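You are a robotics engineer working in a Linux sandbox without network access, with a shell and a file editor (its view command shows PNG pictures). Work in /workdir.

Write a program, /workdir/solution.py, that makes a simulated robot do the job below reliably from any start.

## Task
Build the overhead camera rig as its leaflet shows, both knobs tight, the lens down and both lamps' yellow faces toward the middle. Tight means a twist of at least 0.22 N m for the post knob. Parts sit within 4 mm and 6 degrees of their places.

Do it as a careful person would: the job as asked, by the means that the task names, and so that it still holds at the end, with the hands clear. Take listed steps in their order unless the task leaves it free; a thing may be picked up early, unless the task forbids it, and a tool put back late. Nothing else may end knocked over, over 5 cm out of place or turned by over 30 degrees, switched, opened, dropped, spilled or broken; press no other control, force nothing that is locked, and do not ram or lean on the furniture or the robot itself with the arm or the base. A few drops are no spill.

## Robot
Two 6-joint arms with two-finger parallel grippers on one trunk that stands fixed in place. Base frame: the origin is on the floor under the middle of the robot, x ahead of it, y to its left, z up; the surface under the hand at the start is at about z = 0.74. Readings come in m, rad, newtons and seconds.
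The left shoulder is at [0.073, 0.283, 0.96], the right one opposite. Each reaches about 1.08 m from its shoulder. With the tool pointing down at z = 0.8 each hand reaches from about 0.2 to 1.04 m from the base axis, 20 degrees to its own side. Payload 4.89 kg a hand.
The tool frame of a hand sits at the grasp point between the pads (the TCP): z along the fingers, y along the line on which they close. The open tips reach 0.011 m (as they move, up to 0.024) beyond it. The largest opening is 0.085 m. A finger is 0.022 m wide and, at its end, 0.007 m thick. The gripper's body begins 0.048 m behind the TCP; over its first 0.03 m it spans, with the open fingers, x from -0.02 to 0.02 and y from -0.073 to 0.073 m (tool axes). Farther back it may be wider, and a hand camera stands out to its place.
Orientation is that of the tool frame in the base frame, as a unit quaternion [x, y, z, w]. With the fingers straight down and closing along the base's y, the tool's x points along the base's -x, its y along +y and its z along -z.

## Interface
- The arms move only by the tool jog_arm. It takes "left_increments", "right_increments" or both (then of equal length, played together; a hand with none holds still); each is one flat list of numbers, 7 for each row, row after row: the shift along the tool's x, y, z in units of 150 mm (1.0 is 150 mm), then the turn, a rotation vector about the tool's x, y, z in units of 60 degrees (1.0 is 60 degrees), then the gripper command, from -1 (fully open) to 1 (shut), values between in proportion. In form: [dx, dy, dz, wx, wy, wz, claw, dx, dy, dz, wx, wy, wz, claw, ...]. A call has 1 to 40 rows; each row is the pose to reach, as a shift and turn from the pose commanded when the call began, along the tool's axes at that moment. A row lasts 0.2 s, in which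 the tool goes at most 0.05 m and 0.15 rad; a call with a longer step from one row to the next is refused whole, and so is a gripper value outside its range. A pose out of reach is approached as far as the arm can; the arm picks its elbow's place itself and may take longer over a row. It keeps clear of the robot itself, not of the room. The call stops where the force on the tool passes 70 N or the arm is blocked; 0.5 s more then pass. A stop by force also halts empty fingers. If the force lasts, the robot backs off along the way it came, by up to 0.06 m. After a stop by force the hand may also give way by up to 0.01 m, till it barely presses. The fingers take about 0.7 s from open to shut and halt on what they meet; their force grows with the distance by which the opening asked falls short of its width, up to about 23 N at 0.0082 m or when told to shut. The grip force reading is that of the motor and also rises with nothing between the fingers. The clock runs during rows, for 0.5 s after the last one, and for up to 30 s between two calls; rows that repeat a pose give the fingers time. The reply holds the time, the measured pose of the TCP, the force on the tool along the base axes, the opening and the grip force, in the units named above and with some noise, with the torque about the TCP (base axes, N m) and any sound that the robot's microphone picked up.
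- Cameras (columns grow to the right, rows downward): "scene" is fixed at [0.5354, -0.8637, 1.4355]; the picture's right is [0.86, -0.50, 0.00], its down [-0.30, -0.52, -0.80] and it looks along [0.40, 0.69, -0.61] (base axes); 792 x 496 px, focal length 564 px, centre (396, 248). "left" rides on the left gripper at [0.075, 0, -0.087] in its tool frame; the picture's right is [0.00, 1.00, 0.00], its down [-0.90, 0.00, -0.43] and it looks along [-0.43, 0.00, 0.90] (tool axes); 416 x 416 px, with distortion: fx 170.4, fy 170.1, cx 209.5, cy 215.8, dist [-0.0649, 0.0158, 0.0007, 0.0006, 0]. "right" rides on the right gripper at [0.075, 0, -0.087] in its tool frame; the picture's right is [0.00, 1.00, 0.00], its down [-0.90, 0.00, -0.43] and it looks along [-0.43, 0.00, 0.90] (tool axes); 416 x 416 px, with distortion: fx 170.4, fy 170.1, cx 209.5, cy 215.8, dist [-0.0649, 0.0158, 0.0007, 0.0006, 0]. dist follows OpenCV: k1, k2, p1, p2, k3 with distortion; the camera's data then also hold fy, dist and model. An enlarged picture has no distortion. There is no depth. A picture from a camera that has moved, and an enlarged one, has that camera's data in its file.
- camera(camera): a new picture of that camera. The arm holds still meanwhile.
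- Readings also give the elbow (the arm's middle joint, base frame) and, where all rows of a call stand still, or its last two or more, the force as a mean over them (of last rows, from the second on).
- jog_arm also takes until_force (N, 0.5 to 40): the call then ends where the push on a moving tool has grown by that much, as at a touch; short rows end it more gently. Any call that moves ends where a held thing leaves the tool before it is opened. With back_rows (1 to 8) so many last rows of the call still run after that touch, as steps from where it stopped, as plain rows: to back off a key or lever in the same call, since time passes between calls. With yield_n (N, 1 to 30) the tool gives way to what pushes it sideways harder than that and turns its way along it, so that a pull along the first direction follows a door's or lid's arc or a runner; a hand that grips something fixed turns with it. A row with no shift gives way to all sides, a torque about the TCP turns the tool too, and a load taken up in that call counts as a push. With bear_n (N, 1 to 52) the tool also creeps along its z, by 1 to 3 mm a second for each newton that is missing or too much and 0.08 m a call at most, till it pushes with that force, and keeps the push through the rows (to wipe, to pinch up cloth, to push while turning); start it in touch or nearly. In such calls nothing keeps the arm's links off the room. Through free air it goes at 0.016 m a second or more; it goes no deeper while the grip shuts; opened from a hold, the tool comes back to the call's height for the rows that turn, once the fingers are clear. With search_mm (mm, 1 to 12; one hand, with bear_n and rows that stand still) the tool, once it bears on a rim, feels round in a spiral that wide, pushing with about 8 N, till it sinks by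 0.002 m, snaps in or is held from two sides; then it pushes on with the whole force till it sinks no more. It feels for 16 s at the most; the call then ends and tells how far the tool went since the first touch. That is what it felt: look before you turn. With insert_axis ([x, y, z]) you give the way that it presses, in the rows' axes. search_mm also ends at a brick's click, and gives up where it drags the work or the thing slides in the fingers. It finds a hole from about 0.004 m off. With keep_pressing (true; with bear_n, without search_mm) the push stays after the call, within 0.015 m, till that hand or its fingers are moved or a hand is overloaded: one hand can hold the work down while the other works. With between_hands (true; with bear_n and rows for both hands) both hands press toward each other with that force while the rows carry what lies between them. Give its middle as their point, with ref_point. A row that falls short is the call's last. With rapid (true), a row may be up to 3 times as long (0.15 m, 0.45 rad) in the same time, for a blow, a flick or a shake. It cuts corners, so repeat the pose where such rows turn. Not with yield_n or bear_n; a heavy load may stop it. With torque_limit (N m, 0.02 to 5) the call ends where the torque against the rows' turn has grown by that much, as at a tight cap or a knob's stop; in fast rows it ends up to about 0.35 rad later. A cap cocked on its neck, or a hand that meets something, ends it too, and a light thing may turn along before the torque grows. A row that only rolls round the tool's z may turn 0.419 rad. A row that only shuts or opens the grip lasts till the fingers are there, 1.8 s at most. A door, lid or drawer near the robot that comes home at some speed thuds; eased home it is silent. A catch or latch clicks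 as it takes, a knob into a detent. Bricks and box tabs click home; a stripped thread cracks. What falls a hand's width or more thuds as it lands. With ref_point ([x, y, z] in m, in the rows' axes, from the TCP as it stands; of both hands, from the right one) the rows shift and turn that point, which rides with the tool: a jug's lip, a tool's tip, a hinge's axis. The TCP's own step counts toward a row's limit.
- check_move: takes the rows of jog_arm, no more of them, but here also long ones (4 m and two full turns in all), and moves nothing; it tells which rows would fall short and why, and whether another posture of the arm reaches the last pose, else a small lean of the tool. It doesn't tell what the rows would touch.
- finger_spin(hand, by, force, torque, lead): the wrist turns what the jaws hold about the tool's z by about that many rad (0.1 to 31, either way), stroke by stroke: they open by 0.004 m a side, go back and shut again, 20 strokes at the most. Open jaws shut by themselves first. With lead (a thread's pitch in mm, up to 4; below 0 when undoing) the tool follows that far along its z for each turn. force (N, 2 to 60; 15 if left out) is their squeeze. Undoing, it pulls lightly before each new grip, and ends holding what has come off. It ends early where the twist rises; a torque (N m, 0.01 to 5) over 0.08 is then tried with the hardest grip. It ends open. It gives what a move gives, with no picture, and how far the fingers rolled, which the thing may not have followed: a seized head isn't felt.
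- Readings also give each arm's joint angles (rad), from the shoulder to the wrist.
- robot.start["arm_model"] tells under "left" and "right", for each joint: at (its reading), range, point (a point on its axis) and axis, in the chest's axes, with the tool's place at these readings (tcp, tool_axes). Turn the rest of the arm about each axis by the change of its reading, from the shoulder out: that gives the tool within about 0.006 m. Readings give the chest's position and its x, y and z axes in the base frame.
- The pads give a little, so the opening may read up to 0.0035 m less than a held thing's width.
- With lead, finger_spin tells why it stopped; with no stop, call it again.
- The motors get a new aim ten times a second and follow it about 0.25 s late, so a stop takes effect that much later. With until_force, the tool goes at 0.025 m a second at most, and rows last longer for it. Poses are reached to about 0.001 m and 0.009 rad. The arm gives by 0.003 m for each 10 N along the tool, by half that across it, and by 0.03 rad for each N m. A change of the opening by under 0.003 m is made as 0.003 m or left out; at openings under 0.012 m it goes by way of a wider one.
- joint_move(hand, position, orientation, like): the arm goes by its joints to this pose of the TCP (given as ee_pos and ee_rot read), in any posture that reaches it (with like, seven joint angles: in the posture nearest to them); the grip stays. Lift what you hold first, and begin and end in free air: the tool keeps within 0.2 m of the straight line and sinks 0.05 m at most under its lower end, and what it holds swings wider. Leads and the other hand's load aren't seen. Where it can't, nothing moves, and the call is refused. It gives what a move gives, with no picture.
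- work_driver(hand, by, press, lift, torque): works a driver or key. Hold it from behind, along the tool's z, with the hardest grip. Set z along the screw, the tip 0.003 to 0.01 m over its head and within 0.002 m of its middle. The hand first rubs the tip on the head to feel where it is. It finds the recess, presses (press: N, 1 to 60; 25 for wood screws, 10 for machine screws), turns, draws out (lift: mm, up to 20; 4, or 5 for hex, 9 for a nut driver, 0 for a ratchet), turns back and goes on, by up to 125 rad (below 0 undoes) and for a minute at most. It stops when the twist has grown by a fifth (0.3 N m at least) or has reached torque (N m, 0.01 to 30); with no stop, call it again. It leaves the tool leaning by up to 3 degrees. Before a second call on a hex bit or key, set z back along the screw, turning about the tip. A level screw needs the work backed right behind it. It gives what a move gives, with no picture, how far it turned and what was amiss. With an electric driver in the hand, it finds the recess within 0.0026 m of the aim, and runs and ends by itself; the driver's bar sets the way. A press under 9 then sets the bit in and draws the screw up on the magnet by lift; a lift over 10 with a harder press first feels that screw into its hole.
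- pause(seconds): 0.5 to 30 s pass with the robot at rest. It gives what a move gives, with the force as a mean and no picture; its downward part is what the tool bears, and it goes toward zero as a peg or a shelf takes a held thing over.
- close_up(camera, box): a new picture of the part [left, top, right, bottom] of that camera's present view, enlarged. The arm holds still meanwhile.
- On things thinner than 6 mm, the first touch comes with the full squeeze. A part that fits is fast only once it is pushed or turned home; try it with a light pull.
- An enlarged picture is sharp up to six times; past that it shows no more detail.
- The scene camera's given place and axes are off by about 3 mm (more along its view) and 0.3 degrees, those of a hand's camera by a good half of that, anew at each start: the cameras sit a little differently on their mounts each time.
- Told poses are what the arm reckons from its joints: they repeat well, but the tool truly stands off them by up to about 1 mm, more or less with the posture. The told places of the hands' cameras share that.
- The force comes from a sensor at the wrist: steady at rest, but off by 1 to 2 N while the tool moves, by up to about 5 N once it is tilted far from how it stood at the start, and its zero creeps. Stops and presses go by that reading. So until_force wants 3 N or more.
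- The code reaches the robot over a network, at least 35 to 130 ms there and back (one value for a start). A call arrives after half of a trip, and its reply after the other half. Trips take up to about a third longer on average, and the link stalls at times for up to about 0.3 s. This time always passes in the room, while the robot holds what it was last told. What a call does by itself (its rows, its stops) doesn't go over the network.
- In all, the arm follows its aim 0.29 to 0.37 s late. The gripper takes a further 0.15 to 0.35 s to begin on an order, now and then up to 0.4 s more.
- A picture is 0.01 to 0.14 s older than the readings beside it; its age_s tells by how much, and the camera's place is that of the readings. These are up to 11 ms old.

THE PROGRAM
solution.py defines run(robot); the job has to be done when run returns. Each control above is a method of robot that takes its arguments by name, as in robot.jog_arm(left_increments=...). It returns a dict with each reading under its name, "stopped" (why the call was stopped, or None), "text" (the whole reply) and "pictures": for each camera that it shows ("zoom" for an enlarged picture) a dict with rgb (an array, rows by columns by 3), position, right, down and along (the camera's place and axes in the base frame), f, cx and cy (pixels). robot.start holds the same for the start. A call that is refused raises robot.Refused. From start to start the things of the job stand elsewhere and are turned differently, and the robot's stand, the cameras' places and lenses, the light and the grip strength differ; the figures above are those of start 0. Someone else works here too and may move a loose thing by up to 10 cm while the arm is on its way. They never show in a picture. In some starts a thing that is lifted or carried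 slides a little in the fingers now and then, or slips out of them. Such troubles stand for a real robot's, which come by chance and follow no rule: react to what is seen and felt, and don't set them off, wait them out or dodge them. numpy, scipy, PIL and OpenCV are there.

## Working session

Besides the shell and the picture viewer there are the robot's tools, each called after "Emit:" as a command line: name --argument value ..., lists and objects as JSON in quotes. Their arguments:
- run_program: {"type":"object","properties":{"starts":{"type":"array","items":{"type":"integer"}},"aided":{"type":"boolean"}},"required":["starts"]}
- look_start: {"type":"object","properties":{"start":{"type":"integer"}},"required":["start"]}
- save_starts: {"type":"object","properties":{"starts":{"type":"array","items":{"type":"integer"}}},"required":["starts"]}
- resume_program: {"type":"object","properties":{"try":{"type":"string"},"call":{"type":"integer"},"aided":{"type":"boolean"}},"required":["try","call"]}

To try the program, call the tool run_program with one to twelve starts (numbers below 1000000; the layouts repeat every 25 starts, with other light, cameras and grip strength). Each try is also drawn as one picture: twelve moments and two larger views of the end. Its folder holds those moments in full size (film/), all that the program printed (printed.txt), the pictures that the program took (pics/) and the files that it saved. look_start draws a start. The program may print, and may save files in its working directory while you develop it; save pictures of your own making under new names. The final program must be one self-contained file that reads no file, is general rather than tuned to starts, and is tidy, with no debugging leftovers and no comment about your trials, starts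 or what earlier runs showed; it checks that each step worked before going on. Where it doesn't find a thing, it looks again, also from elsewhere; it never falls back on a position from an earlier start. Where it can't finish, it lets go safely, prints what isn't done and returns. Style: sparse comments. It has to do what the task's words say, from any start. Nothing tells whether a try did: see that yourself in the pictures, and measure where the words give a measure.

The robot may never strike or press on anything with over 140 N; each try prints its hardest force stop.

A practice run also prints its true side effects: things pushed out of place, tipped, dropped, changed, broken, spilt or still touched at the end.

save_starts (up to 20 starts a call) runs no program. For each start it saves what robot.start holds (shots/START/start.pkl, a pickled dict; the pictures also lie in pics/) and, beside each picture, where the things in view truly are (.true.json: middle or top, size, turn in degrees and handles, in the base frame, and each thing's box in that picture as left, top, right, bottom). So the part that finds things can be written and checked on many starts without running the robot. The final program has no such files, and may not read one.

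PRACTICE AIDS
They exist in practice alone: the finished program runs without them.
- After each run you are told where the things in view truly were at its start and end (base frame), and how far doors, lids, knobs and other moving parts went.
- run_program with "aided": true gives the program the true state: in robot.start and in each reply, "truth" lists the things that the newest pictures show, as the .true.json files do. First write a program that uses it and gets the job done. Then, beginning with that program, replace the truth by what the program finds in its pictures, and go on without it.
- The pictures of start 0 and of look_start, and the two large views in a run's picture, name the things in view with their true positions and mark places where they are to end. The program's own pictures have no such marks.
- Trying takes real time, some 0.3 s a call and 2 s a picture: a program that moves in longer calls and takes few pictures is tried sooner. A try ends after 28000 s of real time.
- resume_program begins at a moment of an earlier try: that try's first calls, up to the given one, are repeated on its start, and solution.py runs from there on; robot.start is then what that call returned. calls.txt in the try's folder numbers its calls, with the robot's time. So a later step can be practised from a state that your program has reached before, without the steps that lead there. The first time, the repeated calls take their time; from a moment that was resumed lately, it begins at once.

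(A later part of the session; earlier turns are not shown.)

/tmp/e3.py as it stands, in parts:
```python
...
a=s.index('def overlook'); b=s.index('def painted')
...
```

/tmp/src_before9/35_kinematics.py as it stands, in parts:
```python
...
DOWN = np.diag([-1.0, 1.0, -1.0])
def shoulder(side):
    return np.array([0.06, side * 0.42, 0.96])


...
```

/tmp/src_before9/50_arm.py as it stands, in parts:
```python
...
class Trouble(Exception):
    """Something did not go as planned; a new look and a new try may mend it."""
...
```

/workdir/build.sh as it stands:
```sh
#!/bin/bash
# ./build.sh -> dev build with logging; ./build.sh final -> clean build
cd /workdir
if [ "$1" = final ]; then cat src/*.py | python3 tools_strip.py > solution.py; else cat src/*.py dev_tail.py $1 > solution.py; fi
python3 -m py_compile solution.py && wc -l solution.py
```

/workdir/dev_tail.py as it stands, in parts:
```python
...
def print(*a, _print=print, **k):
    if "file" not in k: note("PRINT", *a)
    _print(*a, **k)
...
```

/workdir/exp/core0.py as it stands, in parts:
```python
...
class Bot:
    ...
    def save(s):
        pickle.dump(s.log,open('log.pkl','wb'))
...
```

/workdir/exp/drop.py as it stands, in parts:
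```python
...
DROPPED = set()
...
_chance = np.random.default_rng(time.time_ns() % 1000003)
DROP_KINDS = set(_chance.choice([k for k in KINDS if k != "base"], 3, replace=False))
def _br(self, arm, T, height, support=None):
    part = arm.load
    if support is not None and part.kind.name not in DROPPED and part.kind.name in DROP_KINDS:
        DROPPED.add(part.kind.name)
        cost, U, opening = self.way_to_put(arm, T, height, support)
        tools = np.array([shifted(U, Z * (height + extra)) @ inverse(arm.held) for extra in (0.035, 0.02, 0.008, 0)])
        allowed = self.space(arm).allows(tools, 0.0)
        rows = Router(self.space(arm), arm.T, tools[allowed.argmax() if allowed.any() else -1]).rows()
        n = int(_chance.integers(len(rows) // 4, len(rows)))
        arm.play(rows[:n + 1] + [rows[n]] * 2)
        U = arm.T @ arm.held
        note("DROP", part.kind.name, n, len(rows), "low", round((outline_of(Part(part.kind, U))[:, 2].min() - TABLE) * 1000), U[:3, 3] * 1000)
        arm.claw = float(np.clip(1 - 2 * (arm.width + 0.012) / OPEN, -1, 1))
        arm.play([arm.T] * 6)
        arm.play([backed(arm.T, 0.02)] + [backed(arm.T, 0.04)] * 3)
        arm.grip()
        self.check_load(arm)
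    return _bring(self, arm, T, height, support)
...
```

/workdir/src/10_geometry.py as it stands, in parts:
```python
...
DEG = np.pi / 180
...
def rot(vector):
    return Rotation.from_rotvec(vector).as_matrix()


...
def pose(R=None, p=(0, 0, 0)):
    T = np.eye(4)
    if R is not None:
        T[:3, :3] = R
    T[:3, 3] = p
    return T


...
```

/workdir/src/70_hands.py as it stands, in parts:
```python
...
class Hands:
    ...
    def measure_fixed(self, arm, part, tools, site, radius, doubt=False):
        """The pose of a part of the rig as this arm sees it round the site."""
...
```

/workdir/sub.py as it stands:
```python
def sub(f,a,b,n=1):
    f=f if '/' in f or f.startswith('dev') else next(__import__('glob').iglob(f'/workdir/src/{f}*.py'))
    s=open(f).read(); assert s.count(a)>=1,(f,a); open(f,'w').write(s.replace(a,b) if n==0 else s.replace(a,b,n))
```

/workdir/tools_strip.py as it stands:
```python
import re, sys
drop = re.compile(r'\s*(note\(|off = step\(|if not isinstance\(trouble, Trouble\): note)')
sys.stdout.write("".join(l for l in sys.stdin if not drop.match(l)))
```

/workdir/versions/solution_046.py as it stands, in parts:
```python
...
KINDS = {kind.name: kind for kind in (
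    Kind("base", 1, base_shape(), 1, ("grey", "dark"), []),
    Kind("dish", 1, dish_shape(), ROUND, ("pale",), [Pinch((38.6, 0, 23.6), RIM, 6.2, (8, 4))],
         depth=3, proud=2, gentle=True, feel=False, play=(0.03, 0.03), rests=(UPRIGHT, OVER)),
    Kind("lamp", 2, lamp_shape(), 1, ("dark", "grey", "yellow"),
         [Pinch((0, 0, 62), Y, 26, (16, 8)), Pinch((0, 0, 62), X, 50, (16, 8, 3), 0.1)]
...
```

Emit:
resume_program --try "046_start133" --call 799

```text
start 133: the program ran to its end; ended at 1707 s after 1 calls; force stops 0; side effects: none; picture: runs/047_start133/film.png
truly, at the start (base frame, m): rig base middle [0.861, -0.026, 0.76], turned -95.0 degrees; prop dish middle [1.076, -0.112, 0.756], turned 25.0 degrees; cross bar middle [0.707, -0.109, 0.754], turned -89.0 degrees; square post middle [0.791, 0.326, 0.75], turned -95.0 degrees; camera cradle middle [0.862, -0.3, 0.75], turned -117.0 degrees; pocket camera middle [0.631, -0.201, 0.766], turned 93.0 degrees; diffuser hood middle [0.944, 0.264, 0.756], turned 58.0 degrees; microphone middle [0.701, -0.389, 0.773], turned 24.0 degrees; video lamp middle [0.711, 0.154, 0.781], turned 37.0 degrees; microphone windscreen middle [0.914, -0.42, 0.761], turned 178.0 degrees; diffuser hood middle [0.8, 0.392, 0.756], turned 12.0 degrees; square post middle [0.803, 0.232, 0.75], turned -87.0 degrees; video lamp middle [0.644, 0.256, 0.781], turned -144.0 degrees; post knob middle [0.803, -0.418, 0.75], turned 85.0 degrees; post knob middle [1.034, -0.231, 0.75], turned -97.0 degrees; chili relish pot middle [0.677, 0.51, 0.758], turned -90.0 degrees
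truly, at the end (base frame, m): rig base middle [0.831, -0.038, 0.76], turned -84.0 degrees; prop dish middle [0.852, -0.036, 0.768], turned 0.0 degrees; cross bar middle [0.851, -0.035, 0.936], turned -84.0 degrees; square post middle [0.866, -0.185, 0.848], turned -87.0 degrees; camera cradle middle [0.851, -0.035, 0.942], turned -84.0 degrees; pocket camera middle [0.851, -0.035, 0.944], turned -84.0 degrees; diffuser hood middle [0.807, -0.145, 0.82], turned 5.0 degrees; microphone middle [0.861, -0.134, 0.965], turned 46.0 degrees; video lamp middle [0.786, 0.064, 0.793], turned 6.0 degrees; microphone windscreen middle [0.862, -0.134, 0.993], turned -161.0 degrees; diffuser hood middle [0.786, 0.063, 0.82], turned 6.0 degrees; square post middle [0.836, 0.113, 0.848], turned -87.0 degrees; video lamp middle [0.807, -0.145, 0.793], turned -175.0 degrees; post knob middle [0.866, -0.185, 0.942], turned 106.0 degrees; post knob middle [0.836, 0.113, 0.942], turned 177.0 degrees; chili relish pot middle [0.677, 0.51, 0.758], turned -90.0 degrees
[0.4406, 0.6, 1.0614]
```

```bash
cd /workdir && cp versions/solution_046.py solution.py && md5sum solution.py
```

```text
020d0334fef63a8d41fae5d6662bc4f6  solution.py
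```

```bash
cd /workdir
python3 - <<'E'
s=open('/workdir/exp/drop.py').read()
s=s.replace('''DROP_KINDS = set(_chance.choice([k for k in KINDS if k != "base"], 3, replace=False))''','''_W = dict(post=.3, bar=.25, knob=.1, cradle=.1, camera=.08, lamp=.05, hood=.04, microphone=.03, windscreen=.03, dish=.02)
DROP_KINDS = set(_chance.choice(list(_W), 2, replace=False, p=list(_W.values())))
_SKIP = {k: int(_chance.integers(KINDS[k].count)) for k in DROP_KINDS}''')
s=s.replace('''    if support is not None and part.kind.name not in DROPPED and part.kind.name in DROP_KINDS:''','''    if support is not None and part.kind.name not in DROPPED and part.kind.name in DROP_KINDS and sum(p.kind is part.kind for p in self.layout.rig) >= _SKIP[part.kind.name]:''')
s=s.replace('len(rows) // 4, len(rows)','0, len(rows)')
open('/workdir/exp/drop2.py','w').write(s)
E
./build.sh exp/drop2.py
```

```text
2803 solution.py
```

Emit:
run_program --starts '[300,302,304,306,315,316,317,318,320,322]' --aided true

```text
start 300: the program ran to its end; ended at 1866 s after 838 calls; force stops 0; side effects: none; picture: runs/048_start300/film.png
truly, at the start (base frame, m): rig base middle [0.876, -0.072, 0.76], turned -85.0 degrees; prop dish middle [1.042, -0.393, 0.756], turned 117.0 degrees; cross bar middle [0.734, -0.086, 0.754], turned -91.0 degrees; square post middle [0.822, 0.334, 0.75], turned -91.0 degrees; camera cradle middle [0.806, -0.387, 0.75], turned -137.0 degrees; pocket camera middle [0.671, -0.353, 0.766], turned -86.0 degrees; diffuser hood middle [0.778, 0.182, 0.756], turned -72.0 degrees; microphone middle [0.662, -0.257, 0.773], turned 29.0 degrees; video lamp middle [0.666, 0.125, 0.781], turned 129.0 degrees; microphone windscreen middle [0.851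, -0.515, 0.761], turned -100.0 degrees; diffuser hood middle [0.666, 0.022, 0.756], turned -81.0 degrees; square post middle [0.76, 0.268, 0.75], turned -78.0 degrees; video lamp middle [0.773, 0.418, 0.781], turned -16.0 degrees; post knob middle [1.044, -0.184, 0.75], turned -145.0 degrees; post knob middle [1.08, -0.495, 0.75], turned 119.0 degrees; chili relish pot middle [0.677, 0.51, 0.758], turned -90.0 degrees
truly, at the end (base frame, m): rig base middle [0.833, -0.062, 0.76], turned -84.0 degrees; prop dish middle [0.853, -0.06, 0.768], turned -176.0 degrees; cross bar middle [0.853, -0.059, 0.936], turned -84.0 degrees; square post middle [0.837, 0.089, 0.848], turned -86.0 degrees; camera cradle middle [0.852, -0.059, 0.942], turned -84.0 degrees; pocket camera middle [0.852, -0.06, 0.944], turned -84.0 degrees; diffuser hood middle [0.786, 0.038, 0.82], turned 6.0 degrees; microphone middle [0.864, -0.158, 0.965], turned 35.0 degrees; video lamp middle [0.809, -0.17, 0.793], turned -174.0 degrees; microphone windscreen middle [0.863, -0.158, 0.993], turned -75.0 degrees; diffuser hood middle [0.809, -0.17, 0.82], turned -174.0 degrees; square post middle [0.869, -0.209, 0.848], turned -176.0 degrees; video lamp middle [0.787, 0.038, 0.793], turned 6.0 degrees; post knob middle [0.869, -0.209, 0.942], turned 13.0 degrees; post knob middle [0.837, 0.089, 0.942], turned 98.0 degrees; artichoke fritter middle [0.677, 0.61, 0.758], turned -114.0 degrees
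Trouble: the bar has left the fingers
Trouble: the knob has left the fingers
The rig is built.

start 302: the program ran to its end; ended at 2497 s after 1255 calls; force stops 0; side effects: rg cradle on the floor; picture: runs/048_start302/film.png
truly, at the start (base frame, m): rig base middle [0.879, -0.161, 0.76], turned -83.0 degrees; prop dish middle [1.092, -0.409, 0.756], turned -77.0 degrees; cross bar middle [0.703, -0.081, 0.754], turned -91.0 degrees; square post middle [0.795, 0.219, 0.75], turned -88.0 degrees; camera cradle middle [0.761, -0.437, 0.75], turned -86.0 degrees; pocket camera middle [0.907, -0.428, 0.766], turned 102.0 degrees; diffuser hood middle [0.944, 0.195, 0.756], turned 174.0 degrees; microphone middle [0.743, -0.328, 0.773], turned 75.0 degrees; video lamp middle [0.928, 0.066, 0.781], turned 104.0 degrees; microphone windscreen middle [0.686, -0.433, 0.761], turned 5.0 degrees; diffuser hood middle [0.786, 0.291, 0.756], turned -91.0 degrees; square post middle [0.793, 0.175, 0.75], turned -90.0 degrees; video lamp middle [0.801, 0.121, 0.781], turned -149.0 degrees; post knob middle [1.079, -0.317, 0.75], turned 93.0 degrees; post knob middle [0.894, -0.536, 0.75], turned -29.0 degrees; chili relish pot middle [0.677, 0.41, 0.758], turned -90.0 degrees
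truly, at the end (base frame, m): rig base middle [0.801, -0.11, 0.76], turned -84.0 degrees; prop dish middle [0.822, -0.109, 0.768], turned -32.0 degrees; cross bar middle [0.822, -0.107, 0.936], turned -84.0 degrees; square post middle [0.805, 0.041, 0.848], turned -86.0 degrees; camera cradle middle [0.777, -0.294, 0.01], turned -173.0 degrees; pocket camera middle [0.907, -0.428, 0.766], turned 102.0 degrees; diffuser hood middle [0.776, -0.218, 0.82], turned -174.0 degrees; microphone middle [0.743, -0.328, 0.773], turned 75.0 degrees; video lamp middle [0.755, -0.01, 0.793], turned 7.0 degrees; microphone windscreen middle [0.686, -0.433, 0.761], turned 5.0 degrees; diffuser hood middle [0.755, -0.011, 0.82], turned -173.0 degrees; square post middle [0.836, -0.258, 0.848], turned -86.0 degrees; video lamp middle [0.777, -0.218, 0.793], turned -174.0 degrees; post knob middle [0.805, 0.041, 0.942], turned 102.0 degrees; post knob middle [0.836, -0.258, 0.942], turned -40.0 degrees; artichoke fritter middle [0.677, 0.58, 0.758], turned -73.0 degrees
Trouble: the dish is not where it was
Trouble: the bar has left the fingers
Trouble: the cradle has left the fingers
Trouble: the cradle is not found
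Trouble: the cradle is not found
Trouble: the cradle is not found
Trouble: the cradle is not found
Trouble: the cradle is not found
Not done: cradle, camera, microphone, windscreen

start 304: the program ran to its end; ended at 1527 s after 795 calls; force stops 0; side effects: none; picture: runs/048_start304/film.png
truly, at the start (base frame, m): rig base middle [0.861, -0.143, 0.76], turned -88.0 degrees; prop dish middle [1.06, -0.554, 0.756], turned 98.0 degrees; cross bar middle [0.723, -0.25, 0.754], turned -90.0 degrees; square post middle [0.888, 0.265, 0.75], turned -56.0 degrees; camera cradle middle [1.046, -0.271, 0.75], turned -43.0 degrees; pocket camera middle [0.931, -0.477, 0.766], turned -20.0 degrees; diffuser hood middle [0.667, 0.088, 0.756], turned -175.0 degrees; microphone middle [0.73, -0.542, 0.773], turned 18.0 degrees; video lamp middle [0.749, 0.269, 0.781], turned -45.0 degrees; microphone windscreen middle [0.639, -0.248, 0.761], turned -178.0 degrees; diffuser hood middle [0.893, 0.128, 0.756], turned 69.0 degrees; square post middle [0.732, 0.161, 0.75], turned -85.0 degrees; video lamp middle [0.666, -0.048, 0.781], turned -88.0 degrees; post knob middle [0.9, -0.387, 0.75], turned 17.0 degrees; post knob middle [0.828, -0.446, 0.75], turned 16.0 degrees; chili relish pot middle [0.677, 0.41, 0.758], turned -90.0 degrees
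truly, at the end (base frame, m): rig base middle [0.814, -0.11, 0.76], turned -84.0 degrees; prop dish middle [0.835, -0.109, 0.768], turned 179.0 degrees; cross bar middle [0.835, -0.108, 0.936], turned -84.0 degrees; square post middle [0.818, 0.041, 0.848], turned -86.0 degrees; camera cradle middle [0.735, -0.36, 0.75], turned 0.0 degrees; pocket camera middle [0.931, -0.477, 0.766], turned -20.0 degrees; diffuser hood middle [0.791, -0.219, 0.82], turned -174.0 degrees; microphone middle [0.73, -0.542, 0.773], turned 18.0 degrees; video lamp middle [0.768, -0.01, 0.793], turned 6.0 degrees; microphone windscreen middle [0.639, -0.248, 0.761], turned -178.0 degrees; diffuser hood middle [0.768, -0.011, 0.82], turned 6.0 degrees; square post middle [0.85, -0.257, 0.848], turned -174.0 degrees; video lamp middle [0.791, -0.218, 0.793], turned -174.0 degrees; post knob middle [0.818, 0.041, 0.942], turned 23.0 degrees; post knob middle [1.142, -0.463, 0.75], turned 76.0 degrees; artichoke fritter middle [0.677, 0.58, 0.758], turned -73.0 degrees
Trouble: the knob has left the fingers
Trouble: the knob cannot be taken as it lies
Trouble: the knob cannot be taken as it lies
Trouble: the knob cannot be taken as it lies
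Trouble: the knob cannot be taken as it lies
Trouble: the knob cannot be taken as it lies
Not done: knob, cradle, camera, microphone, windscreen

start 306: the program ran to its end; ended at 1586 s after 759 calls; force stops 0; side effects: none; picture: runs/048_start306/film.png
truly, at the start (base frame, m): rig base middle [0.859, -0.135, 0.76], turned -85.0 degrees; prop dish middle [0.91, -0.393, 0.756], turned -157.0 degrees; cross bar middle [0.707, -0.175, 0.754], turned -90.0 degrees; square post middle [0.772, 0.24, 0.75], turned -84.0 degrees; camera cradle middle [0.793, -0.426, 0.75], turned -93.0 degrees; pocket camera middle [0.683, -0.436, 0.766], turned 58.0 degrees; diffuser hood middle [0.936, 0.311, 0.756], turned -86.0 degrees; microphone middle [0.649, -0.178, 0.773], turned -124.0 degrees; video lamp middle [0.709, 0.087, 0.781], turned -97.0 degrees; microphone windscreen middle [0.882, -0.552, 0.761], turned 139.0 degrees; diffuser hood middle [0.925, 0.125, 0.756], turned 135.0 degrees; square post middle [0.778, 0.191, 0.75], turned -89.0 degrees; video lamp middle [0.926, 0.21, 0.781], turned -51.0 degrees; post knob middle [0.646, -0.572, 0.75], turned 10.0 degrees; post knob middle [0.968, -0.595, 0.75], turned -122.0 degrees; creamy sauce pot middle [0.767, 0.41, 0.758], turned -90.0 degrees
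truly, at the end (base frame, m): rig base middle [0.831, -0.073, 0.76], turned -84.0 degrees; prop dish middle [0.851, -0.072, 0.768], turned -137.0 degrees; cross bar middle [0.851, -0.071, 0.936], turned -84.0 degrees; square post middle [0.866, -0.221, 0.848], turned -177.0 degrees; camera cradle middle [0.851, -0.071, 0.942], turned -84.0 degrees; pocket camera middle [0.851, -0.071, 0.944], turned -84.0 degrees; diffuser hood middle [0.785, 0.027, 0.82], turned 6.0 degrees; microphone middle [0.861, -0.171, 0.965], turned -117.0 degrees; video lamp middle [0.806, -0.182, 0.793], turned -174.0 degrees; microphone windscreen middle [0.861, -0.171, 0.993], turned 155.0 degrees; diffuser hood middle [0.806, -0.182, 0.82], turned -174.0 degrees; square post middle [0.836, 0.078, 0.848], turned -86.0 degrees; video lamp middle [0.786, 0.027, 0.793], turned 6.0 degrees; post knob middle [0.866, -0.221, 0.942], turned -47.0 degrees; post knob middle [0.836, 0.078, 0.942], turned -113.0 degrees; artichoke fritter middle [0.677, 0.58, 0.758], turned -73.0 degrees
Trouble: the knob has left the fingers
Trouble: the microphone has left the fingers
The rig is built.

start 315: the program ran to its end; ended at 1950 s after 891 calls; force stops 0; side effects: none; picture: runs/048_start315/film.png
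truly, at the start (base frame, m): rig base middle [0.839, -0.091, 0.76], turned -92.0 degrees; prop dish middle [1.015, -0.137, 0.756], turned -32.0 degrees; cross bar middle [0.704, 0.007, 0.754], turned -83.0 degrees; square post middle [0.769, 0.336, 0.75], turned -90.0 degrees; camera cradle middle [0.666, -0.254, 0.75], turned -72.0 degrees; pocket camera middle [0.964, -0.353, 0.766], turned -96.0 degrees; diffuser hood middle [0.862, 0.163, 0.756], turned -17.0 degrees; microphone middle [1.062, -0.394, 0.773], turned -112.0 degrees; video lamp middle [0.783, 0.154, 0.781], turned 77.0 degrees; microphone windscreen middle [0.651, -0.406, 0.761], turned -112.0 degrees; diffuser hood middle [0.643, 0.244, 0.756], turned 91.0 degrees; square post middle [0.812, 0.281, 0.75], turned -85.0 degrees; video lamp middle [0.894, 0.231, 0.781], turned -5.0 degrees; post knob middle [0.822, -0.406, 0.75], turned 90.0 degrees; post knob middle [0.818, -0.488, 0.75], turned 77.0 degrees; chili relish pot middle [0.677, 0.51, 0.758], turned -90.0 degrees
truly, at the end (base frame, m): rig base middle [0.831, -0.073, 0.76], turned -84.0 degrees; prop dish middle [0.852, -0.07, 0.768], turned 34.0 degrees; cross bar middle [0.851, -0.071, 0.936], turned -84.0 degrees; square post middle [0.836, 0.079, 0.848], turned -86.0 degrees; camera cradle middle [0.85, -0.072, 0.942], turned 96.0 degrees; pocket camera middle [0.85, -0.071, 0.944], turned -84.0 degrees; diffuser hood middle [0.786, 0.029, 0.82], turned 5.0 degrees; microphone middle [0.862, -0.171, 0.965], turned -120.0 degrees; video lamp middle [0.806, -0.181, 0.793], turned -174.0 degrees; microphone windscreen middle [0.862, -0.171, 0.993], turned -94.0 degrees; diffuser hood middle [0.806, -0.181, 0.82], turned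 6.0 degrees; square post middle [0.866, -0.22, 0.848], turned -177.0 degrees; video lamp middle [0.786, 0.029, 0.793], turned 5.0 degrees; post knob middle [0.836, 0.079, 0.942], turned 105.0 degrees; post knob middle [0.866, -0.22, 0.942], turned 106.0 degrees; artichoke fritter middle [0.677, 0.61, 0.758], turned -114.0 degrees
Trouble: the lamp has left the fingers
Trouble: the hood is not where it was
Trouble: the post has left the fingers
The rig is built.

start 316: the program ran to its end; ended at 3330 s after 1579 calls; force stops 0; side effects: rg mike on the floor; picture: runs/048_start316/film.png
truly, at the start (base frame, m): rig base middle [0.871, -0.028, 0.76], turned -90.0 degrees; prop dish middle [0.939, -0.31, 0.756], turned -16.0 degrees; cross bar middle [0.741, -0.006, 0.754], turned -90.0 degrees; square post middle [0.926, 0.423, 0.75], turned -114.0 degrees; camera cradle middle [0.716, -0.427, 0.75], turned -113.0 degrees; pocket camera middle [0.787, -0.286, 0.766], turned 141.0 degrees; diffuser hood middle [0.753, 0.254, 0.756], turned 160.0 degrees; microphone middle [0.673, -0.152, 0.773], turned 149.0 degrees; video lamp middle [0.735, 0.431, 0.781], turned -58.0 degrees; microphone windscreen middle [0.944, -0.459, 0.761], turned 121.0 degrees; diffuser hood middle [0.843, 0.23, 0.756], turned -163.0 degrees; square post middle [0.798, 0.326, 0.75], turned -89.0 degrees; video lamp middle [0.951, 0.332, 0.781], turned -143.0 degrees; post knob middle [1.015, -0.166, 0.75], turned 41.0 degrees; post knob middle [0.872, -0.422, 0.75], turned 171.0 degrees; chili relish pot middle [0.727, 0.56, 0.758], turned -90.0 degrees
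truly, at the end (base frame, m): rig base middle [0.823, -0.03, 0.76], turned -90.0 degrees; prop dish middle [0.844, -0.029, 0.768], turned 11.0 degrees; cross bar middle [0.843, -0.029, 0.936], turned -90.0 degrees; square post middle [0.843, -0.179, 0.848], turned -92.0 degrees; camera cradle middle [0.844, -0.029, 0.942], turned -90.0 degrees; diffuser hood middle [0.788, -0.136, 0.82], turned 180.0 degrees; microphone middle [0.31, -0.057, 0.011], turned 102.0 degrees; video lamp middle [0.788, 0.075, 0.793], turned -5.0 degrees; microphone windscreen middle [0.944, -0.459, 0.761], turned 121.0 degrees; diffuser hood middle [0.787, 0.076, 0.82], turned 175.0 degrees; square post middle [0.843, 0.12, 0.848], turned -92.0 degrees; video lamp middle [0.788, -0.135, 0.793], turned 180.0 degrees; post knob middle [0.843, 0.12, 0.942], turned 90.0 degrees; post knob middle [0.843, -0.179, 0.942], turned 170.0 degrees; chili relish pot middle [0.727, 0.56, 0.758], turned -90.0 degrees; artichoke fritter middle [0.727, 0.66, 0.758], turned -114.0 degrees
Trouble: the bar has left the fingers
Trouble: the camera has left the fingers
Trouble: the microphone is not found
Trouble: the microphone is not found
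Trouble: the microphone is not found
Trouble: the microphone is not found
Trouble: the microphone is not found
Trouble: the microphone is not found
Not done: microphone, windscreen

start 317: the program ran to its end; ended at 1938 s after 912 calls; force stops 0; side effects: none; picture: runs/048_start317/film.png
truly, at the start (base frame, m): rig base middle [0.846, -0.026, 0.76], turned -88.0 degrees; prop dish middle [1.05, -0.308, 0.756], turned -19.0 degrees; cross bar middle [0.719, -0.062, 0.754], turned -90.0 degrees; square post middle [0.73, 0.384, 0.75], turned -101.0 degrees; camera cradle middle [1.006, -0.084, 0.75], turned 81.0 degrees; pocket camera middle [0.645, -0.321, 0.766], turned -111.0 degrees; diffuser hood middle [0.885, 0.37, 0.756], turned 46.0 degrees; microphone middle [0.909, -0.277, 0.773], turned 80.0 degrees; video lamp middle [0.723, 0.212, 0.781], turned -25.0 degrees; microphone windscreen middle [0.631, -0.053, 0.761], turned -118.0 degrees; diffuser hood middle [0.886, 0.221, 0.756], turned 19.0 degrees; square post middle [0.801, 0.3, 0.75], turned -83.0 degrees; video lamp middle [0.98, 0.202, 0.781], turned 109.0 degrees; post knob middle [0.824, -0.259, 0.75], turned -81.0 degrees; post knob middle [0.744, -0.371, 0.75], turned -74.0 degrees; chili relish pot middle [0.677, 0.56, 0.758], turned -90.0 degrees
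truly, at the end (base frame, m): rig base middle [0.823, -0.028, 0.76], turned -90.0 degrees; prop dish middle [0.843, -0.028, 0.768], turned 71.0 degrees; cross bar middle [0.843, -0.027, 0.936], turned -90.0 degrees; square post middle [0.843, -0.178, 0.848], turned -92.0 degrees; camera cradle middle [0.843, -0.027, 0.942], turned 90.0 degrees; pocket camera middle [0.843, -0.027, 0.944], turned -90.0 degrees; diffuser hood middle [0.788, 0.077, 0.82], turned 0.0 degrees; microphone middle [0.843, -0.127, 0.965], turned 95.0 degrees; video lamp middle [0.788, 0.077, 0.793], turned 0.0 degrees; microphone windscreen middle [0.843, -0.127, 0.993], turned -118.0 degrees; diffuser hood middle [0.788, -0.134, 0.82], turned 0.0 degrees; square post middle [0.843, 0.122, 0.848], turned -2.0 degrees; video lamp middle [0.788, -0.134, 0.793], turned 180.0 degrees; post knob middle [0.843, -0.178, 0.942], turned 100.0 degrees; chili relish pot middle [0.677, 0.56, 0.758], turned -90.0 degrees; artichoke fritter middle [0.677, 0.66, 0.758], turned -114.0 degrees
Trouble: the post has left the fingers
Trouble: the knob has left the fingers
The rig is built.

start 318: the program ran to its end; ended at 1819 s after 832 calls; force stops 0; side effects: none; picture: runs/048_start318/film.png
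truly, at the start (base frame, m): rig base middle [0.859, -0.167, 0.76], turned -97.0 degrees; prop dish middle [0.82, -0.442, 0.756], turned 173.0 degrees; cross bar middle [0.715, -0.193, 0.754], turned -92.0 degrees; square post middle [0.76, 0.27, 0.75], turned -75.0 degrees; camera cradle middle [0.733, -0.559, 0.75], turned -7.0 degrees; pocket camera middle [0.694, -0.44, 0.766], turned 64.0 degrees; diffuser hood middle [0.829, 0.053, 0.756], turned -23.0 degrees; microphone middle [0.685, -0.643, 0.773], turned -15.0 degrees; video lamp middle [0.875, 0.176, 0.781], turned 97.0 degrees; microphone windscreen middle [0.633, -0.23, 0.761], turned 133.0 degrees; diffuser hood middle [0.682, 0.06, 0.756], turned 82.0 degrees; square post middle [0.845, 0.107, 0.75], turned -90.0 degrees; video lamp middle [0.643, -0.16, 0.781], turned -47.0 degrees; post knob middle [0.916, -0.451, 0.75], turned -177.0 degrees; post knob middle [1.009, -0.275, 0.75], turned 156.0 degrees; chili relish pot middle [0.677, 0.41, 0.758], turned -90.0 degrees
truly, at the end (base frame, m): rig base middle [0.772, -0.16, 0.76], turned -96.0 degrees; prop dish middle [0.793, -0.163, 0.768], turned -163.0 degrees; cross bar middle [0.792, -0.162, 0.936], turned -96.0 degrees; square post middle [0.807, -0.013, 0.848], turned -98.0 degrees; camera cradle middle [0.792, -0.163, 0.942], turned 84.0 degrees; pocket camera middle [0.792, -0.162, 0.944], turned -96.0 degrees; diffuser hood middle [0.747, -0.052, 0.82], turned -6.0 degrees; microphone middle [0.781, -0.262, 0.965], turned -45.0 degrees; video lamp middle [0.747, -0.052, 0.793], turned -6.0 degrees; microphone windscreen middle [0.781, -0.262, 0.993], turned 142.0 degrees; diffuser hood middle [0.726, -0.26, 0.82], turned -6.0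 degrees; square post middle [0.776, -0.311, 0.848], turned -98.0 degrees; video lamp middle [0.726, -0.26, 0.793], turned 174.0 degrees; post knob middle [0.807, -0.013, 0.942], turned 161.0 degrees; post knob middle [0.776, -0.311, 0.942], turned 169.0 degrees; artichoke fritter middle [0.677, 0.58, 0.758], turned -73.0 degrees
Trouble: the fingers did not get the knob
Trouble: the bar has left the fingers
Trouble: the microphone has left the fingers
The rig is built.

start 320: the program ran to its end; ended at 1182 s after 768 calls; force stops 0; side effects: none; picture: runs/048_start320/film.png
truly, at the start (base frame, m): rig base middle [0.839, -0.078, 0.76], turned -89.0 degrees; prop dish middle [0.837, -0.493, 0.756], turned -39.0 degrees; cross bar middle [0.707, -0.152, 0.754], turned -86.0 degrees; square post middle [0.876, 0.357, 0.75], turned -87.0 degrees; camera cradle middle [1.013, -0.15, 0.75], turned 53.0 degrees; pocket camera middle [0.838, -0.36, 0.766], turned 114.0 degrees; diffuser hood middle [0.963, 0.229, 0.756], turned 64.0 degrees; microphone middle [0.65, -0.355, 0.773], turned 89.0 degrees; video lamp middle [0.699, 0.136, 0.781], turned 175.0 degrees; microphone windscreen middle [0.964, -0.38, 0.761], turned 21.0 degrees; diffuser hood middle [0.881, 0.154, 0.756], turned 140.0 degrees; square post middle [0.812, 0.278, 0.75], turned -106.0 degrees; video lamp middle [0.652, 0.298, 0.781], turned -25.0 degrees; post knob middle [0.719, -0.371, 0.75], turned 59.0 degrees; post knob middle [0.995, -0.282, 0.75], turned -35.0 degrees; chili relish pot middle [0.677, 0.51, 0.758], turned -90.0 degrees
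truly, at the end (base frame, m): rig base middle [0.831, -0.079, 0.76], turned -85.0 degrees; prop dish middle [0.851, -0.077, 0.768], turned -4.0 degrees; cross bar middle [0.707, -0.152, 0.754], turned -86.0 degrees; square post middle [0.865, -0.227, 0.848], turned -175.0 degrees; camera cradle middle [0.675, -0.481, 0.75], turned 0.0 degrees; pocket camera middle [0.838, -0.36, 0.766], turned 114.0 degrees; diffuser hood middle [0.805, -0.188, 0.82], turned 5.0 degrees; microphone middle [0.65, -0.355, 0.773], turned 89.0 degrees; video lamp middle [0.806, -0.187, 0.793], turned -175.0 degrees; microphone windscreen middle [0.964, -0.38, 0.761], turned 21.0 degrees; diffuser hood middle [0.785, 0.022, 0.82], turned -174.0 degrees; square post middle [0.837, 0.072, 0.848], turned -84.0 degrees; video lamp middle [0.786, 0.022, 0.793], turned 6.0 degrees; post knob middle [0.719, -0.371, 0.75], turned 59.0 degrees; post knob middle [0.794, 0.203, 0.75], turned 0.0 degrees; artichoke fritter middle [0.677, 0.61, 0.758], turned -114.0 degrees
Trouble: the lamp has left the fingers
Trouble: the post is not where it was
Trouble: the post is not where it was
Trouble: the post is not where it was
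Trouble: the post is not where it was
Trouble: the post is not where it was
Trouble: the post is not where it was
Not done: bar, knob, knob, cradle, camera, microphone, windscreen

start 322: the program ran to its end; ended at 2087 s after 971 calls; force stops 0; side effects: rg bar was dropped, not set down; rg cradle was dropped, not set down; picture: runs/048_start322/film.png
truly, at the start (base frame, m): rig base middle [0.822, -0.153, 0.76], turned -91.0 degrees; prop dish middle [1.03, -0.212, 0.756], turned 179.0 degrees; cross bar middle [0.697, -0.097, 0.754], turned -90.0 degrees; square post middle [0.755, 0.316, 0.75], turned -113.0 degrees; camera cradle middle [0.925, -0.449, 0.75], turned -10.0 degrees; pocket camera middle [0.714, -0.411, 0.766], turned -103.0 degrees; diffuser hood middle [0.929, 0.079, 0.756], turned -24.0 degrees; microphone middle [0.722, -0.507, 0.773], turned -117.0 degrees; video lamp middle [0.945, 0.221, 0.781], turned -35.0 degrees; microphone windscreen middle [0.811, -0.521, 0.761], turned 106.0 degrees; diffuser hood middle [0.963, -0.042, 0.756], turned -115.0 degrees; square post middle [0.785, 0.175, 0.75], turned -81.0 degrees; video lamp middle [0.639, 0.133, 0.781], turned -150.0 degrees; post knob middle [0.623, -0.561, 0.75], turned 151.0 degrees; post knob middle [0.634, -0.428, 0.75], turned -63.0 degrees; chili relish pot middle [0.677, 0.46, 0.758], turned -90.0 degrees
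truly, at the end (base frame, m): rig base middle [0.827, -0.072, 0.76], turned -84.0 degrees; prop dish middle [0.848, -0.068, 0.768], turned -115.0 degrees; cross bar middle [0.847, -0.07, 0.936], turned -84.0 degrees; square post middle [0.863, -0.219, 0.848], turned -176.0 degrees; camera cradle middle [0.847, -0.07, 0.942], turned -84.0 degrees; pocket camera middle [0.848, -0.07, 0.944], turned -84.0 degrees; diffuser hood middle [0.781, 0.029, 0.82], turned 6.0 degrees; microphone middle [0.858, -0.169, 0.965], turned -97.0 degrees; video lamp middle [0.781, 0.029, 0.793], turned 6.0 degrees; microphone windscreen middle [0.858, -0.169, 0.993], turned 127.0 degrees; diffuser hood middle [0.802, -0.181, 0.82], turned -175.0 degrees; square post middle [0.832, 0.079, 0.848], turned -86.0 degrees; video lamp middle [0.803, -0.18, 0.793], turned -175.0 degrees; post knob middle [0.832, 0.079, 0.942], turned 169.0 degrees; post knob middle [0.863, -0.219, 0.942], turned -109.0 degrees; artichoke fritter middle [0.677, 0.63, 0.758], turned -73.0 degrees
Trouble: the hood is not where it was
Trouble: the bar has left the fingers
Trouble: the cradle has left the fingers
Trouble: the cradle has left the fingers
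The rig is built.
```

```bash
cd /workdir && cp versions/solution_046.py solution.py; for d in runs/048_*; do echo $d; grep -h "DROP" $d/log.txt | cut -c1-120; done
```

```text
runs/048_start300
[446] DROP bar 0 24 low 44 [ 824.1 -430.   784.4]
[568] DROP knob 3 15 low 152 [702.3 -36.2 892.6]
runs/048_start302
[499] DROP bar 3 15 low 140 [ 668.4 -121.9  879.8]
[707] DROP cradle 29 40 low 256 [ 805.4 -206.4 1002.6]
runs/048_start304
[537] DROP knob 14 16 low 245 [ 848.8 -257.2  984.7]
runs/048_start306
[445] DROP knob 1 18 low 71 [ 685.9 -558.6  810.8]
[630] DROP microphone 0 17 low 50 [ 663.1 -182.   790.5]
runs/048_start315
[142] DROP lamp 14 31 low 89 [726.8 113.8 829.9]
[493] DROP post 2 29 low 43 [869.5 175.8 795.5]
runs/048_start316
[468] DROP bar 17 21 low 256 [828.  -15.2 996.6]
[870] DROP camera 14 40 low 98 [ 779.1 -326.2  841.8]
runs/048_start317
[391] DROP post 12 20 low 132 [894.8 197.6 875.5]
[610] DROP knob 2 20 low 102 [ 804.5 -346.1  841.8]
runs/048_start318
[485] DROP bar 33 36 low 245 [ 792.7 -162.5  984.8]
[705] DROP microphone 14 20 low 290 [ 765.8 -355.2 1030. ]
runs/048_start320
[258] DROP lamp 8 13 low 64 [781.   78.8 804.1]
runs/048_start322
[419] DROP bar 11 23 low 348 [ 714.2    4.9 1088.1]
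[648] DROP cradle 5 21 low 232 [ 820.7 -398.1  974.5]
```

```bash
cd /workdir && grep -n "MOUNT post" runs/048_start320/log.txt | head; awk '/MOUNT post/{f=1} f' runs/048_start320/log.txt | cut -c1-190 | head -70
```

```text
113:[432] MOUNT post 1.61 1 lean [30, 60] t 768.0
125:[467] MOUNT post 1.01 1 lean [20, 70] t 851.8
[432] MOUNT post 1.61 1 lean [30, 60] t 768.0
[438]   fixed base 0.66 743 [ 0.   0.  -1.5 -8.5 -3.5 -0.7] [0.  0.2 0.2]
[442]   loose post [np.float64(0.64), np.float64(0.64)] [ 0.2 -1.   0.3  0.4  0.9 -0.1]
[444]   last 0.77 440
[449]   grip left 0.02 0.02 [-1.  -0.1 -0.7 -2.   1.2 -1.8]
[451]   load  [np.float64(0.57), np.float64(0.6), np.float64(0.6)] [ 0.  -0.   0.1 -0.   0.3  0.5] 0.02
[453]   load SUNK [np.float64(0.34), np.float64(0.58), np.float64(0.6)] [-0.8  0.   0.2 -1.6 30.4 -0.7] 0.02
[455]   load  [np.float64(0.59), np.float64(0.6), np.float64(0.61)] [-0.   0.  -0.  -0.1  0.1 -0. ] 0.02
[457]   load  [np.float64(0.61), np.float64(0.63), np.float64(0.63)] [-0.   0.  -0.  -0.1  0.1 -0. ] 0.02
[460]   probe [0. 0.] [ 0.2  0.1 33.2 -1.6 -1.7  1.4] -> 1.0 True
[467]   fixed post 0.59 821 [ 0.  -0.2  0.7 -3.9 -0.7  0.9] [0.  0.2 0.1]
[467]   VERIFY post 0.59 [ 0.  -0.2  0.7] 0.2
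[467] MOUNT post 1.01 1 lean [20, 70] t 851.8
[473]   fixed base 0.58 723 [ 0.6 -0.  -0.7 -1.2 -2.8 -2.7] [0.1 0.  0. ]
[477]   loose post [np.float64(0.54), np.float64(0.54)] [ 0.1  0.7 -0.1 -0.   0.   1.9]
[479]   last 0.84 406
[483]   grip left 0.02 0.02 [ 0.5  0.1 -0.5 -2.6 -1.5 -3.3]
[485]   load  [np.float64(0.74), np.float64(0.83), np.float64(0.89)] [ 0.  -0.  -0.   0.  -0.3  0.1] 0.02
[487]   load  [np.float64(0.66), np.float64(0.76), np.float64(0.77)] [ 0.   0.   0.1  0.1 -0.6 -0. ] 0.02
[489]   load  [np.float64(0.68), np.float64(0.77), np.float64(0.8)] [ 0.   0.   0.1  0.1 -0.5 -0. ] 0.02
[493]   probe [0. 0.] [-0.1 -0.4 32.6 -2.4  4.3  5.7] -> 0.1 True
[500]   fixed post 0.62 863 [ 0.2 -0.1  0.5 -0.8  4.   4.6] [0.2 0.1 0.1]
[500]   VERIFY post 0.62 [ 0.2 -0.1  0.5] 0.4
[500] MOUNT bar 0.47 -1 lean [0, 0] t 912.6
[507]   fixed post 0.0 0 [ 0.  0.  0. -0.  0.  0.] [3. 3. 3.]
[507] PRINT Trouble: the post is not where it was
[553] base seen 0.54 [ 0.6  0.2 -0.1 -0.  -0.  -4.1]
[553] dish seen 0.63 [-0.3 -0.7  0.4]
[553] MOUNT bar 0.47 -1 lean [0, 0] t 963.7
[559]   fixed post 0.0 0 [ 0.  0.  0. -0.  0.  0.] [3. 3. 3.]
[559] PRINT Trouble: the post is not where it was
[605] base seen 0.59 [ 0.6 -0.1  0.1 -0.  -0.  -2.8]
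[605] dish seen 0.62 [-0.3 -0.5  0.6]
[605] MOUNT bar 0.47 -1 lean [0, 0] t 1014.4
[611]   fixed post 0.0 0 [ 0.  0.  0. -0.  0.  0.] [3. 3. 3.]
[611] PRINT Trouble: the post is not where it was
[657] base seen 0.65 [ 0.4 -0.1  0.  -0.  -0.  -1.4]
[657] dish seen 0.65 [-0.3 -0.4  0.3]
[657] MOUNT bar 0.47 -1 lean [0, 0] t 1063.6
[663]   fixed post 0.0 0 [ 0.  0.  0. -0.  0.  0.] [3. 3. 3.]
[663] PRINT Trouble: the post is not where it was
[709] base seen 0.55 [ 0.5  0.2  0.1 -0.  -0.  -3.2]
[709] dish seen 0.64 [-0.1 -0.6  0.5]
[709] MOUNT bar 0.47 -1 lean [0, 0] t 1112.8
[715]   fixed post 0.0 0 [ 0.  0.  0. -0.  0.  0.] [3. 3. 3.]
[715] PRINT Trouble: the post is not where it was
[761] base seen 0.6 [ 0.4 -0.1 -0.2 -0.  -0.  -3.1]
[761] dish seen 0.63 [-0.3 -0.4  0.3]
[761] MOUNT bar 0.47 -1 lean [0, 0] t 1162.7
[767]   fixed post 0.0 0 [ 0.  0.  0. -0.  0.  0.] [3. 3. 3.]
[767] PRINT Trouble: the post is not where it was
[768] PRINT Not done: bar, knob, knob, cradle, camera, microphone, windscreen
[768] cpu 257.0227 rss 313
```

```bash
cd /workdir && sed -n 499,509p runs/048_start320/calls.txt; python3 - <<'E'
from PIL import Image, ImageDraw
import glob,os,json
fs=sorted(glob.glob('/workdir/runs/048_start320/pics/*.png'),key=lambda f:int(os.path.basename(f).split('_')[0]))
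print(len(fs)); 
import re
calls=[l.split() for l in open('/workdir/runs/048_start320/calls.txt')]
pc=[int(c[0]) for c in calls if c[-1] in('close_up','camera')]
fs=[f for f in fs if not os.path.basename(f).startswith('000')]
print(len(pc),len(fs))
k=pc.index([c for c in pc if c>500][0])
sel=fs[k-2:k+4]
W=Image.new('RGB',(6*260,300))
for k,f in enumerate(sel):
    im=Image.open(f).convert('RGB'); im.thumbnail((260,300)); ImageDraw.Draw(im).text((2,2),os.path.basename(f),fill=(255,255,0)); W.paste(im,(k%6*260,k//6*220))
    print(os.path.basename(f),{a:b for a,b in json.load(open(f[:-4]+'.json')).items() if a in('position','along','f','cx','cy')})
W.save('/tmp/a.png')
E
sed -n '/    def sees/,/^    def [a-z]*(/p;/    def look/,/^    def [a-z]*(/p' src/50_arm.py
```

```text
499 912.6 s jog_arm
500 912.7 s close_up
501 918.5 s jog_arm
502 919.8 s jog_arm
503 920.9 s jog_arm
504 925.5 s jog_arm
505 925.6 s close_up
506 926.9 s jog_arm
507 927.0 s close_up
508 931.8 s jog_arm
509 933.9 s jog_arm
358
355 355
547_zoom.png {'position': [0.6815, 0.0849, 0.9448], 'along': [0.9913, 0.0946, 0.0919], 'f': 312.0, 'cx': 271.8, 'cy': 421.1}
549_zoom.png {'position': [0.6877, 0.0296, 0.9436], 'along': [0.9903, 0.0933, 0.1029], 'f': 314.4, 'cx': 143.8, 'cy': 424.8}
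554_zoom.png {'position': [0.8485, -0.1957, 1.0745], 'along': [-0.0404, 0.4295, -0.9022], 'f': 901.1, 'cx': 267.0, 'cy': -447.3}
556_zoom.png {'position': [0.8769, -0.1912, 1.0757], 'along': [-0.0405, 0.4291, -0.9024], 'f': 904.2, 'cx': 160.9, 'cy': -443.1}
561_zoom.png {'position': [0.5615, 0.4699, 1.1495], 'along': [0.6103, -0.2299, -0.7582], 'f': 316.6, 'cx': 410.9, 'cy': 411.7}
562_zoom.png {'position': [0.5616, 0.47, 1.1495], 'along': [0.6103, -0.2298, -0.7581], 'f': 317.0, 'cx': 12.1, 'cy': 411.7}
    def sees(self, tool, points, bodies):
        """Which of the points the camera would show with the tool at that pose."""
        self.lens.T = tool @ self.mount
        hidden = self.lens.hidden(points, [(hand_shape(round(self.width / MM)), tool), *bodies])
        return self.lens.inside(self.lens.project(points), 8) & ~hidden

    def look(self, points, margin=10):
    def look(self, points, margin=10):
        """An enlarged picture of those of the points that the camera sees."""
        self.lens.T = self.T @ self.mount
        uv = self.lens.project(points)
        uv = uv[self.lens.inside(uv) & ((points - self.lens.eye) @ self.lens.T[:3, 2] > 0.02)]
        if not len(uv):
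            raise Trouble("the place is out of the camera's view")
        size = np.clip(np.ptp(uv, axis=0).max() + 2 * margin, 72, self.lens.size.min() - 4)
        corner = np.clip((uv.min(0) + uv.max(0) - size) / 2, 2, self.lens.size - 2 - size)
        return self.picture([*corner, *(corner + size)])

    def calibrate(self):
```

View /tmp/a.png

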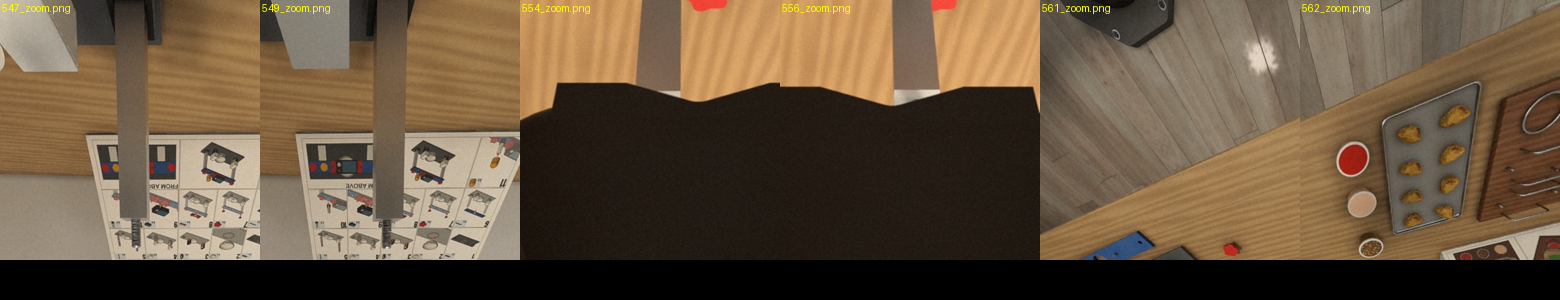

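```bash
cd /workdir && PYTHONPATH=. python3 - <<'E'
from sub import sub
sub('80','''            fit = self.measure_fixed(arm, part, tools, site, radius)
            if fit.score < 0.25:
                raise Trouble(f"the {part.kind.name} is not where it was")
''','''            fit = self.measure_fixed(arm, part, tools, site, radius)
            if fit.score < 0.25 or fit.count < 30:
                fit = self.measure_fixed(arm, part, leaning_to(site, arm.side), site, radius)
            if fit.score < 0.25:
                raise Trouble(f"the {part.kind.name} is not where it was")
''')
sub('70','''def padded(points, margin):''','''def leaning_to(site, side):
    """Tool poses at a site that point away from the shoulder."""
    out = site - shoulder(side)
    return [pose(rot(np.arctan2(out[1], out[0]) * Z) @ rot(-pitch * DEG * Y) @ DOWN @ rot(roll * DEG * Z), site)
            for pitch in (20, 40, 55) for roll in (0, 90, -90)]


def padded(points, margin):''')
E
cat tools_resume.py | head -40; cat runs/04[25]_*/log.txt runs/048_*/log.txt | grep "fixed" | awk '{print $3,$5,$4}' | sort -k2,2n | awk '$2<140' | head -40; sed -n '/^def fit_edges/,/^def /p' src/40_fit.py | head -40; grep -n "score" src/40_fit.py
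```

```text
"""python tools_resume.py RUNDIR CALL [extra.py] -> solution.py that restores the state saved at or before CALL and goes on (extra.py may define resumed(job))"""
import sys,pickle,zlib,base64,subprocess
D=pickle.load(open(sys.argv[1]+'/fits.pkl','rb'))
call=int(sys.argv[2]); key=max(k for k in D['states'] if k<=call)
print('states',sorted(D['states']),'using',key)
blob=base64.b64encode(zlib.compress(pickle.dumps(D['states'][key]))).decode()
open('/tmp/resume_tail.py','w').write(f'''
import zlib, base64
STATE = pickle.loads(zlib.decompress(base64.b64decode("{blob}")))
CALLS[0] = {call}
_init = Job.__init__
def _restore(self, robot):
    first = dict(robot.start); pictures = {{}}
    for h in HANDS:
        r = robot.camera(camera=h); CALLS[0] += 1; pictures[h] = r["pictures"][h]
    r = robot.pause(seconds=0.5); CALLS[0] += 1
    robot.start.update(r); robot.start["pictures"] = pictures
    _init(self, robot)
    L = self.layout; cells = L.table.cells; L.table.__dict__.update(STATE["table"]); L.table.cells = cells; L.table.gaps = L.table.gaps.astype(float)
    L.parts = [Part(KINDS[n], T, s, a) for n, T, s, a in STATE["parts"]]; seats = []
    for n, T, k in STATE["seats"]:
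        seat = next(s for s in L.seats if s.kind.name == n and norm(s.nominal(np.eye(4))[:3, 3] - T[:3, 3]) < .02); seats.append(seat)
        seat.part = None if k is None else L.parts[k]
    L.seats = seats
    for k, (mount, told, wood, claw) in STATE["arms"].items():
        a = self.arms[k]; a.mount, a.told_mount, a.wood, a.claw = mount, told, wood, claw
Job.__init__ = _restore
_survey = Job.survey
SKIP = [not {int('survey' in sys.argv)}]
def _first_survey(self, *a):
    if SKIP[0] and not self.layout.missing:
        SKIP[0] = False
        if "resumed" in globals(): resumed(self)
        return
    SKIP[0] = False
    return _survey(self, *a)
Job.survey = _first_survey
'''+''.join(open(a).read() for a in sys.argv[3:] if a.endswith('.py')))
subprocess.run(['./build.sh','/tmp/resume_tail.py'])
post 0 0.0
post 0 0.0
post 0 0.0
post 0 0.0
post 0 0.0
post 0 0.0
post 36 0.82
post 52 0.78
post 53 0.69
post 54 0.7
post 54 0.82
post 55 0.68
post 55 0.76
post 56 0.56
post 56 0.73
post 56 0.84
post 57 0.73
post 58 0.85
post 59 0.75
post 59 0.78
post 61 0.76
post 62 0.62
post 62 0.82
post 63 0.75
post 67 0.69
post 69 0.63
post 70 0.74
post 78 0.63
post 82 0.64
post 83 0.78
post 83 0.82
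post 84 0.59
post 87 0.54
post 87 0.83
post 88 0.85
post 89 0.59
post 90 0.73
post 90 0.85
post 92 0.64
post 92 0.79
def fit_edges(shape, T, views, frame, spans, sigmas, others=()):
    starts = [T, *scan_edges(shape, T, views, frame, spans, others)]
    return max((refine_edges(shape, start, views, frame, sigmas, others, T) for start in starts),
               key=lambda fit: fit.score)
132:    score: float = 0.0
173:    normal, score, count = np.diag(stiff), 0.0, 0
179:        score, count = 0.0, 0
188:            score, count = score + weight.sum(), count + len(weight)
190:    return Fit(T, score / max(count, 1), count, np.sqrt(np.diag(np.linalg.inv(normal))))
212:        return turned[np.argmax([(fit.score - 0.3) * fit.count + 50 * (fit is fits[0]) for fit in fits])]
221:               key=lambda fit: fit.score)
```

```bash
cd /workdir && python3 tools_resume.py runs/048_start320 500
```

```text
2816 solution.py
states [0, 86, 114, 144, 172, 205, 237, 265, 319, 354, 393, 432, 467, 500, 507, 553, 559, 605, 611, 657, 663, 709, 715, 761] using 500
```

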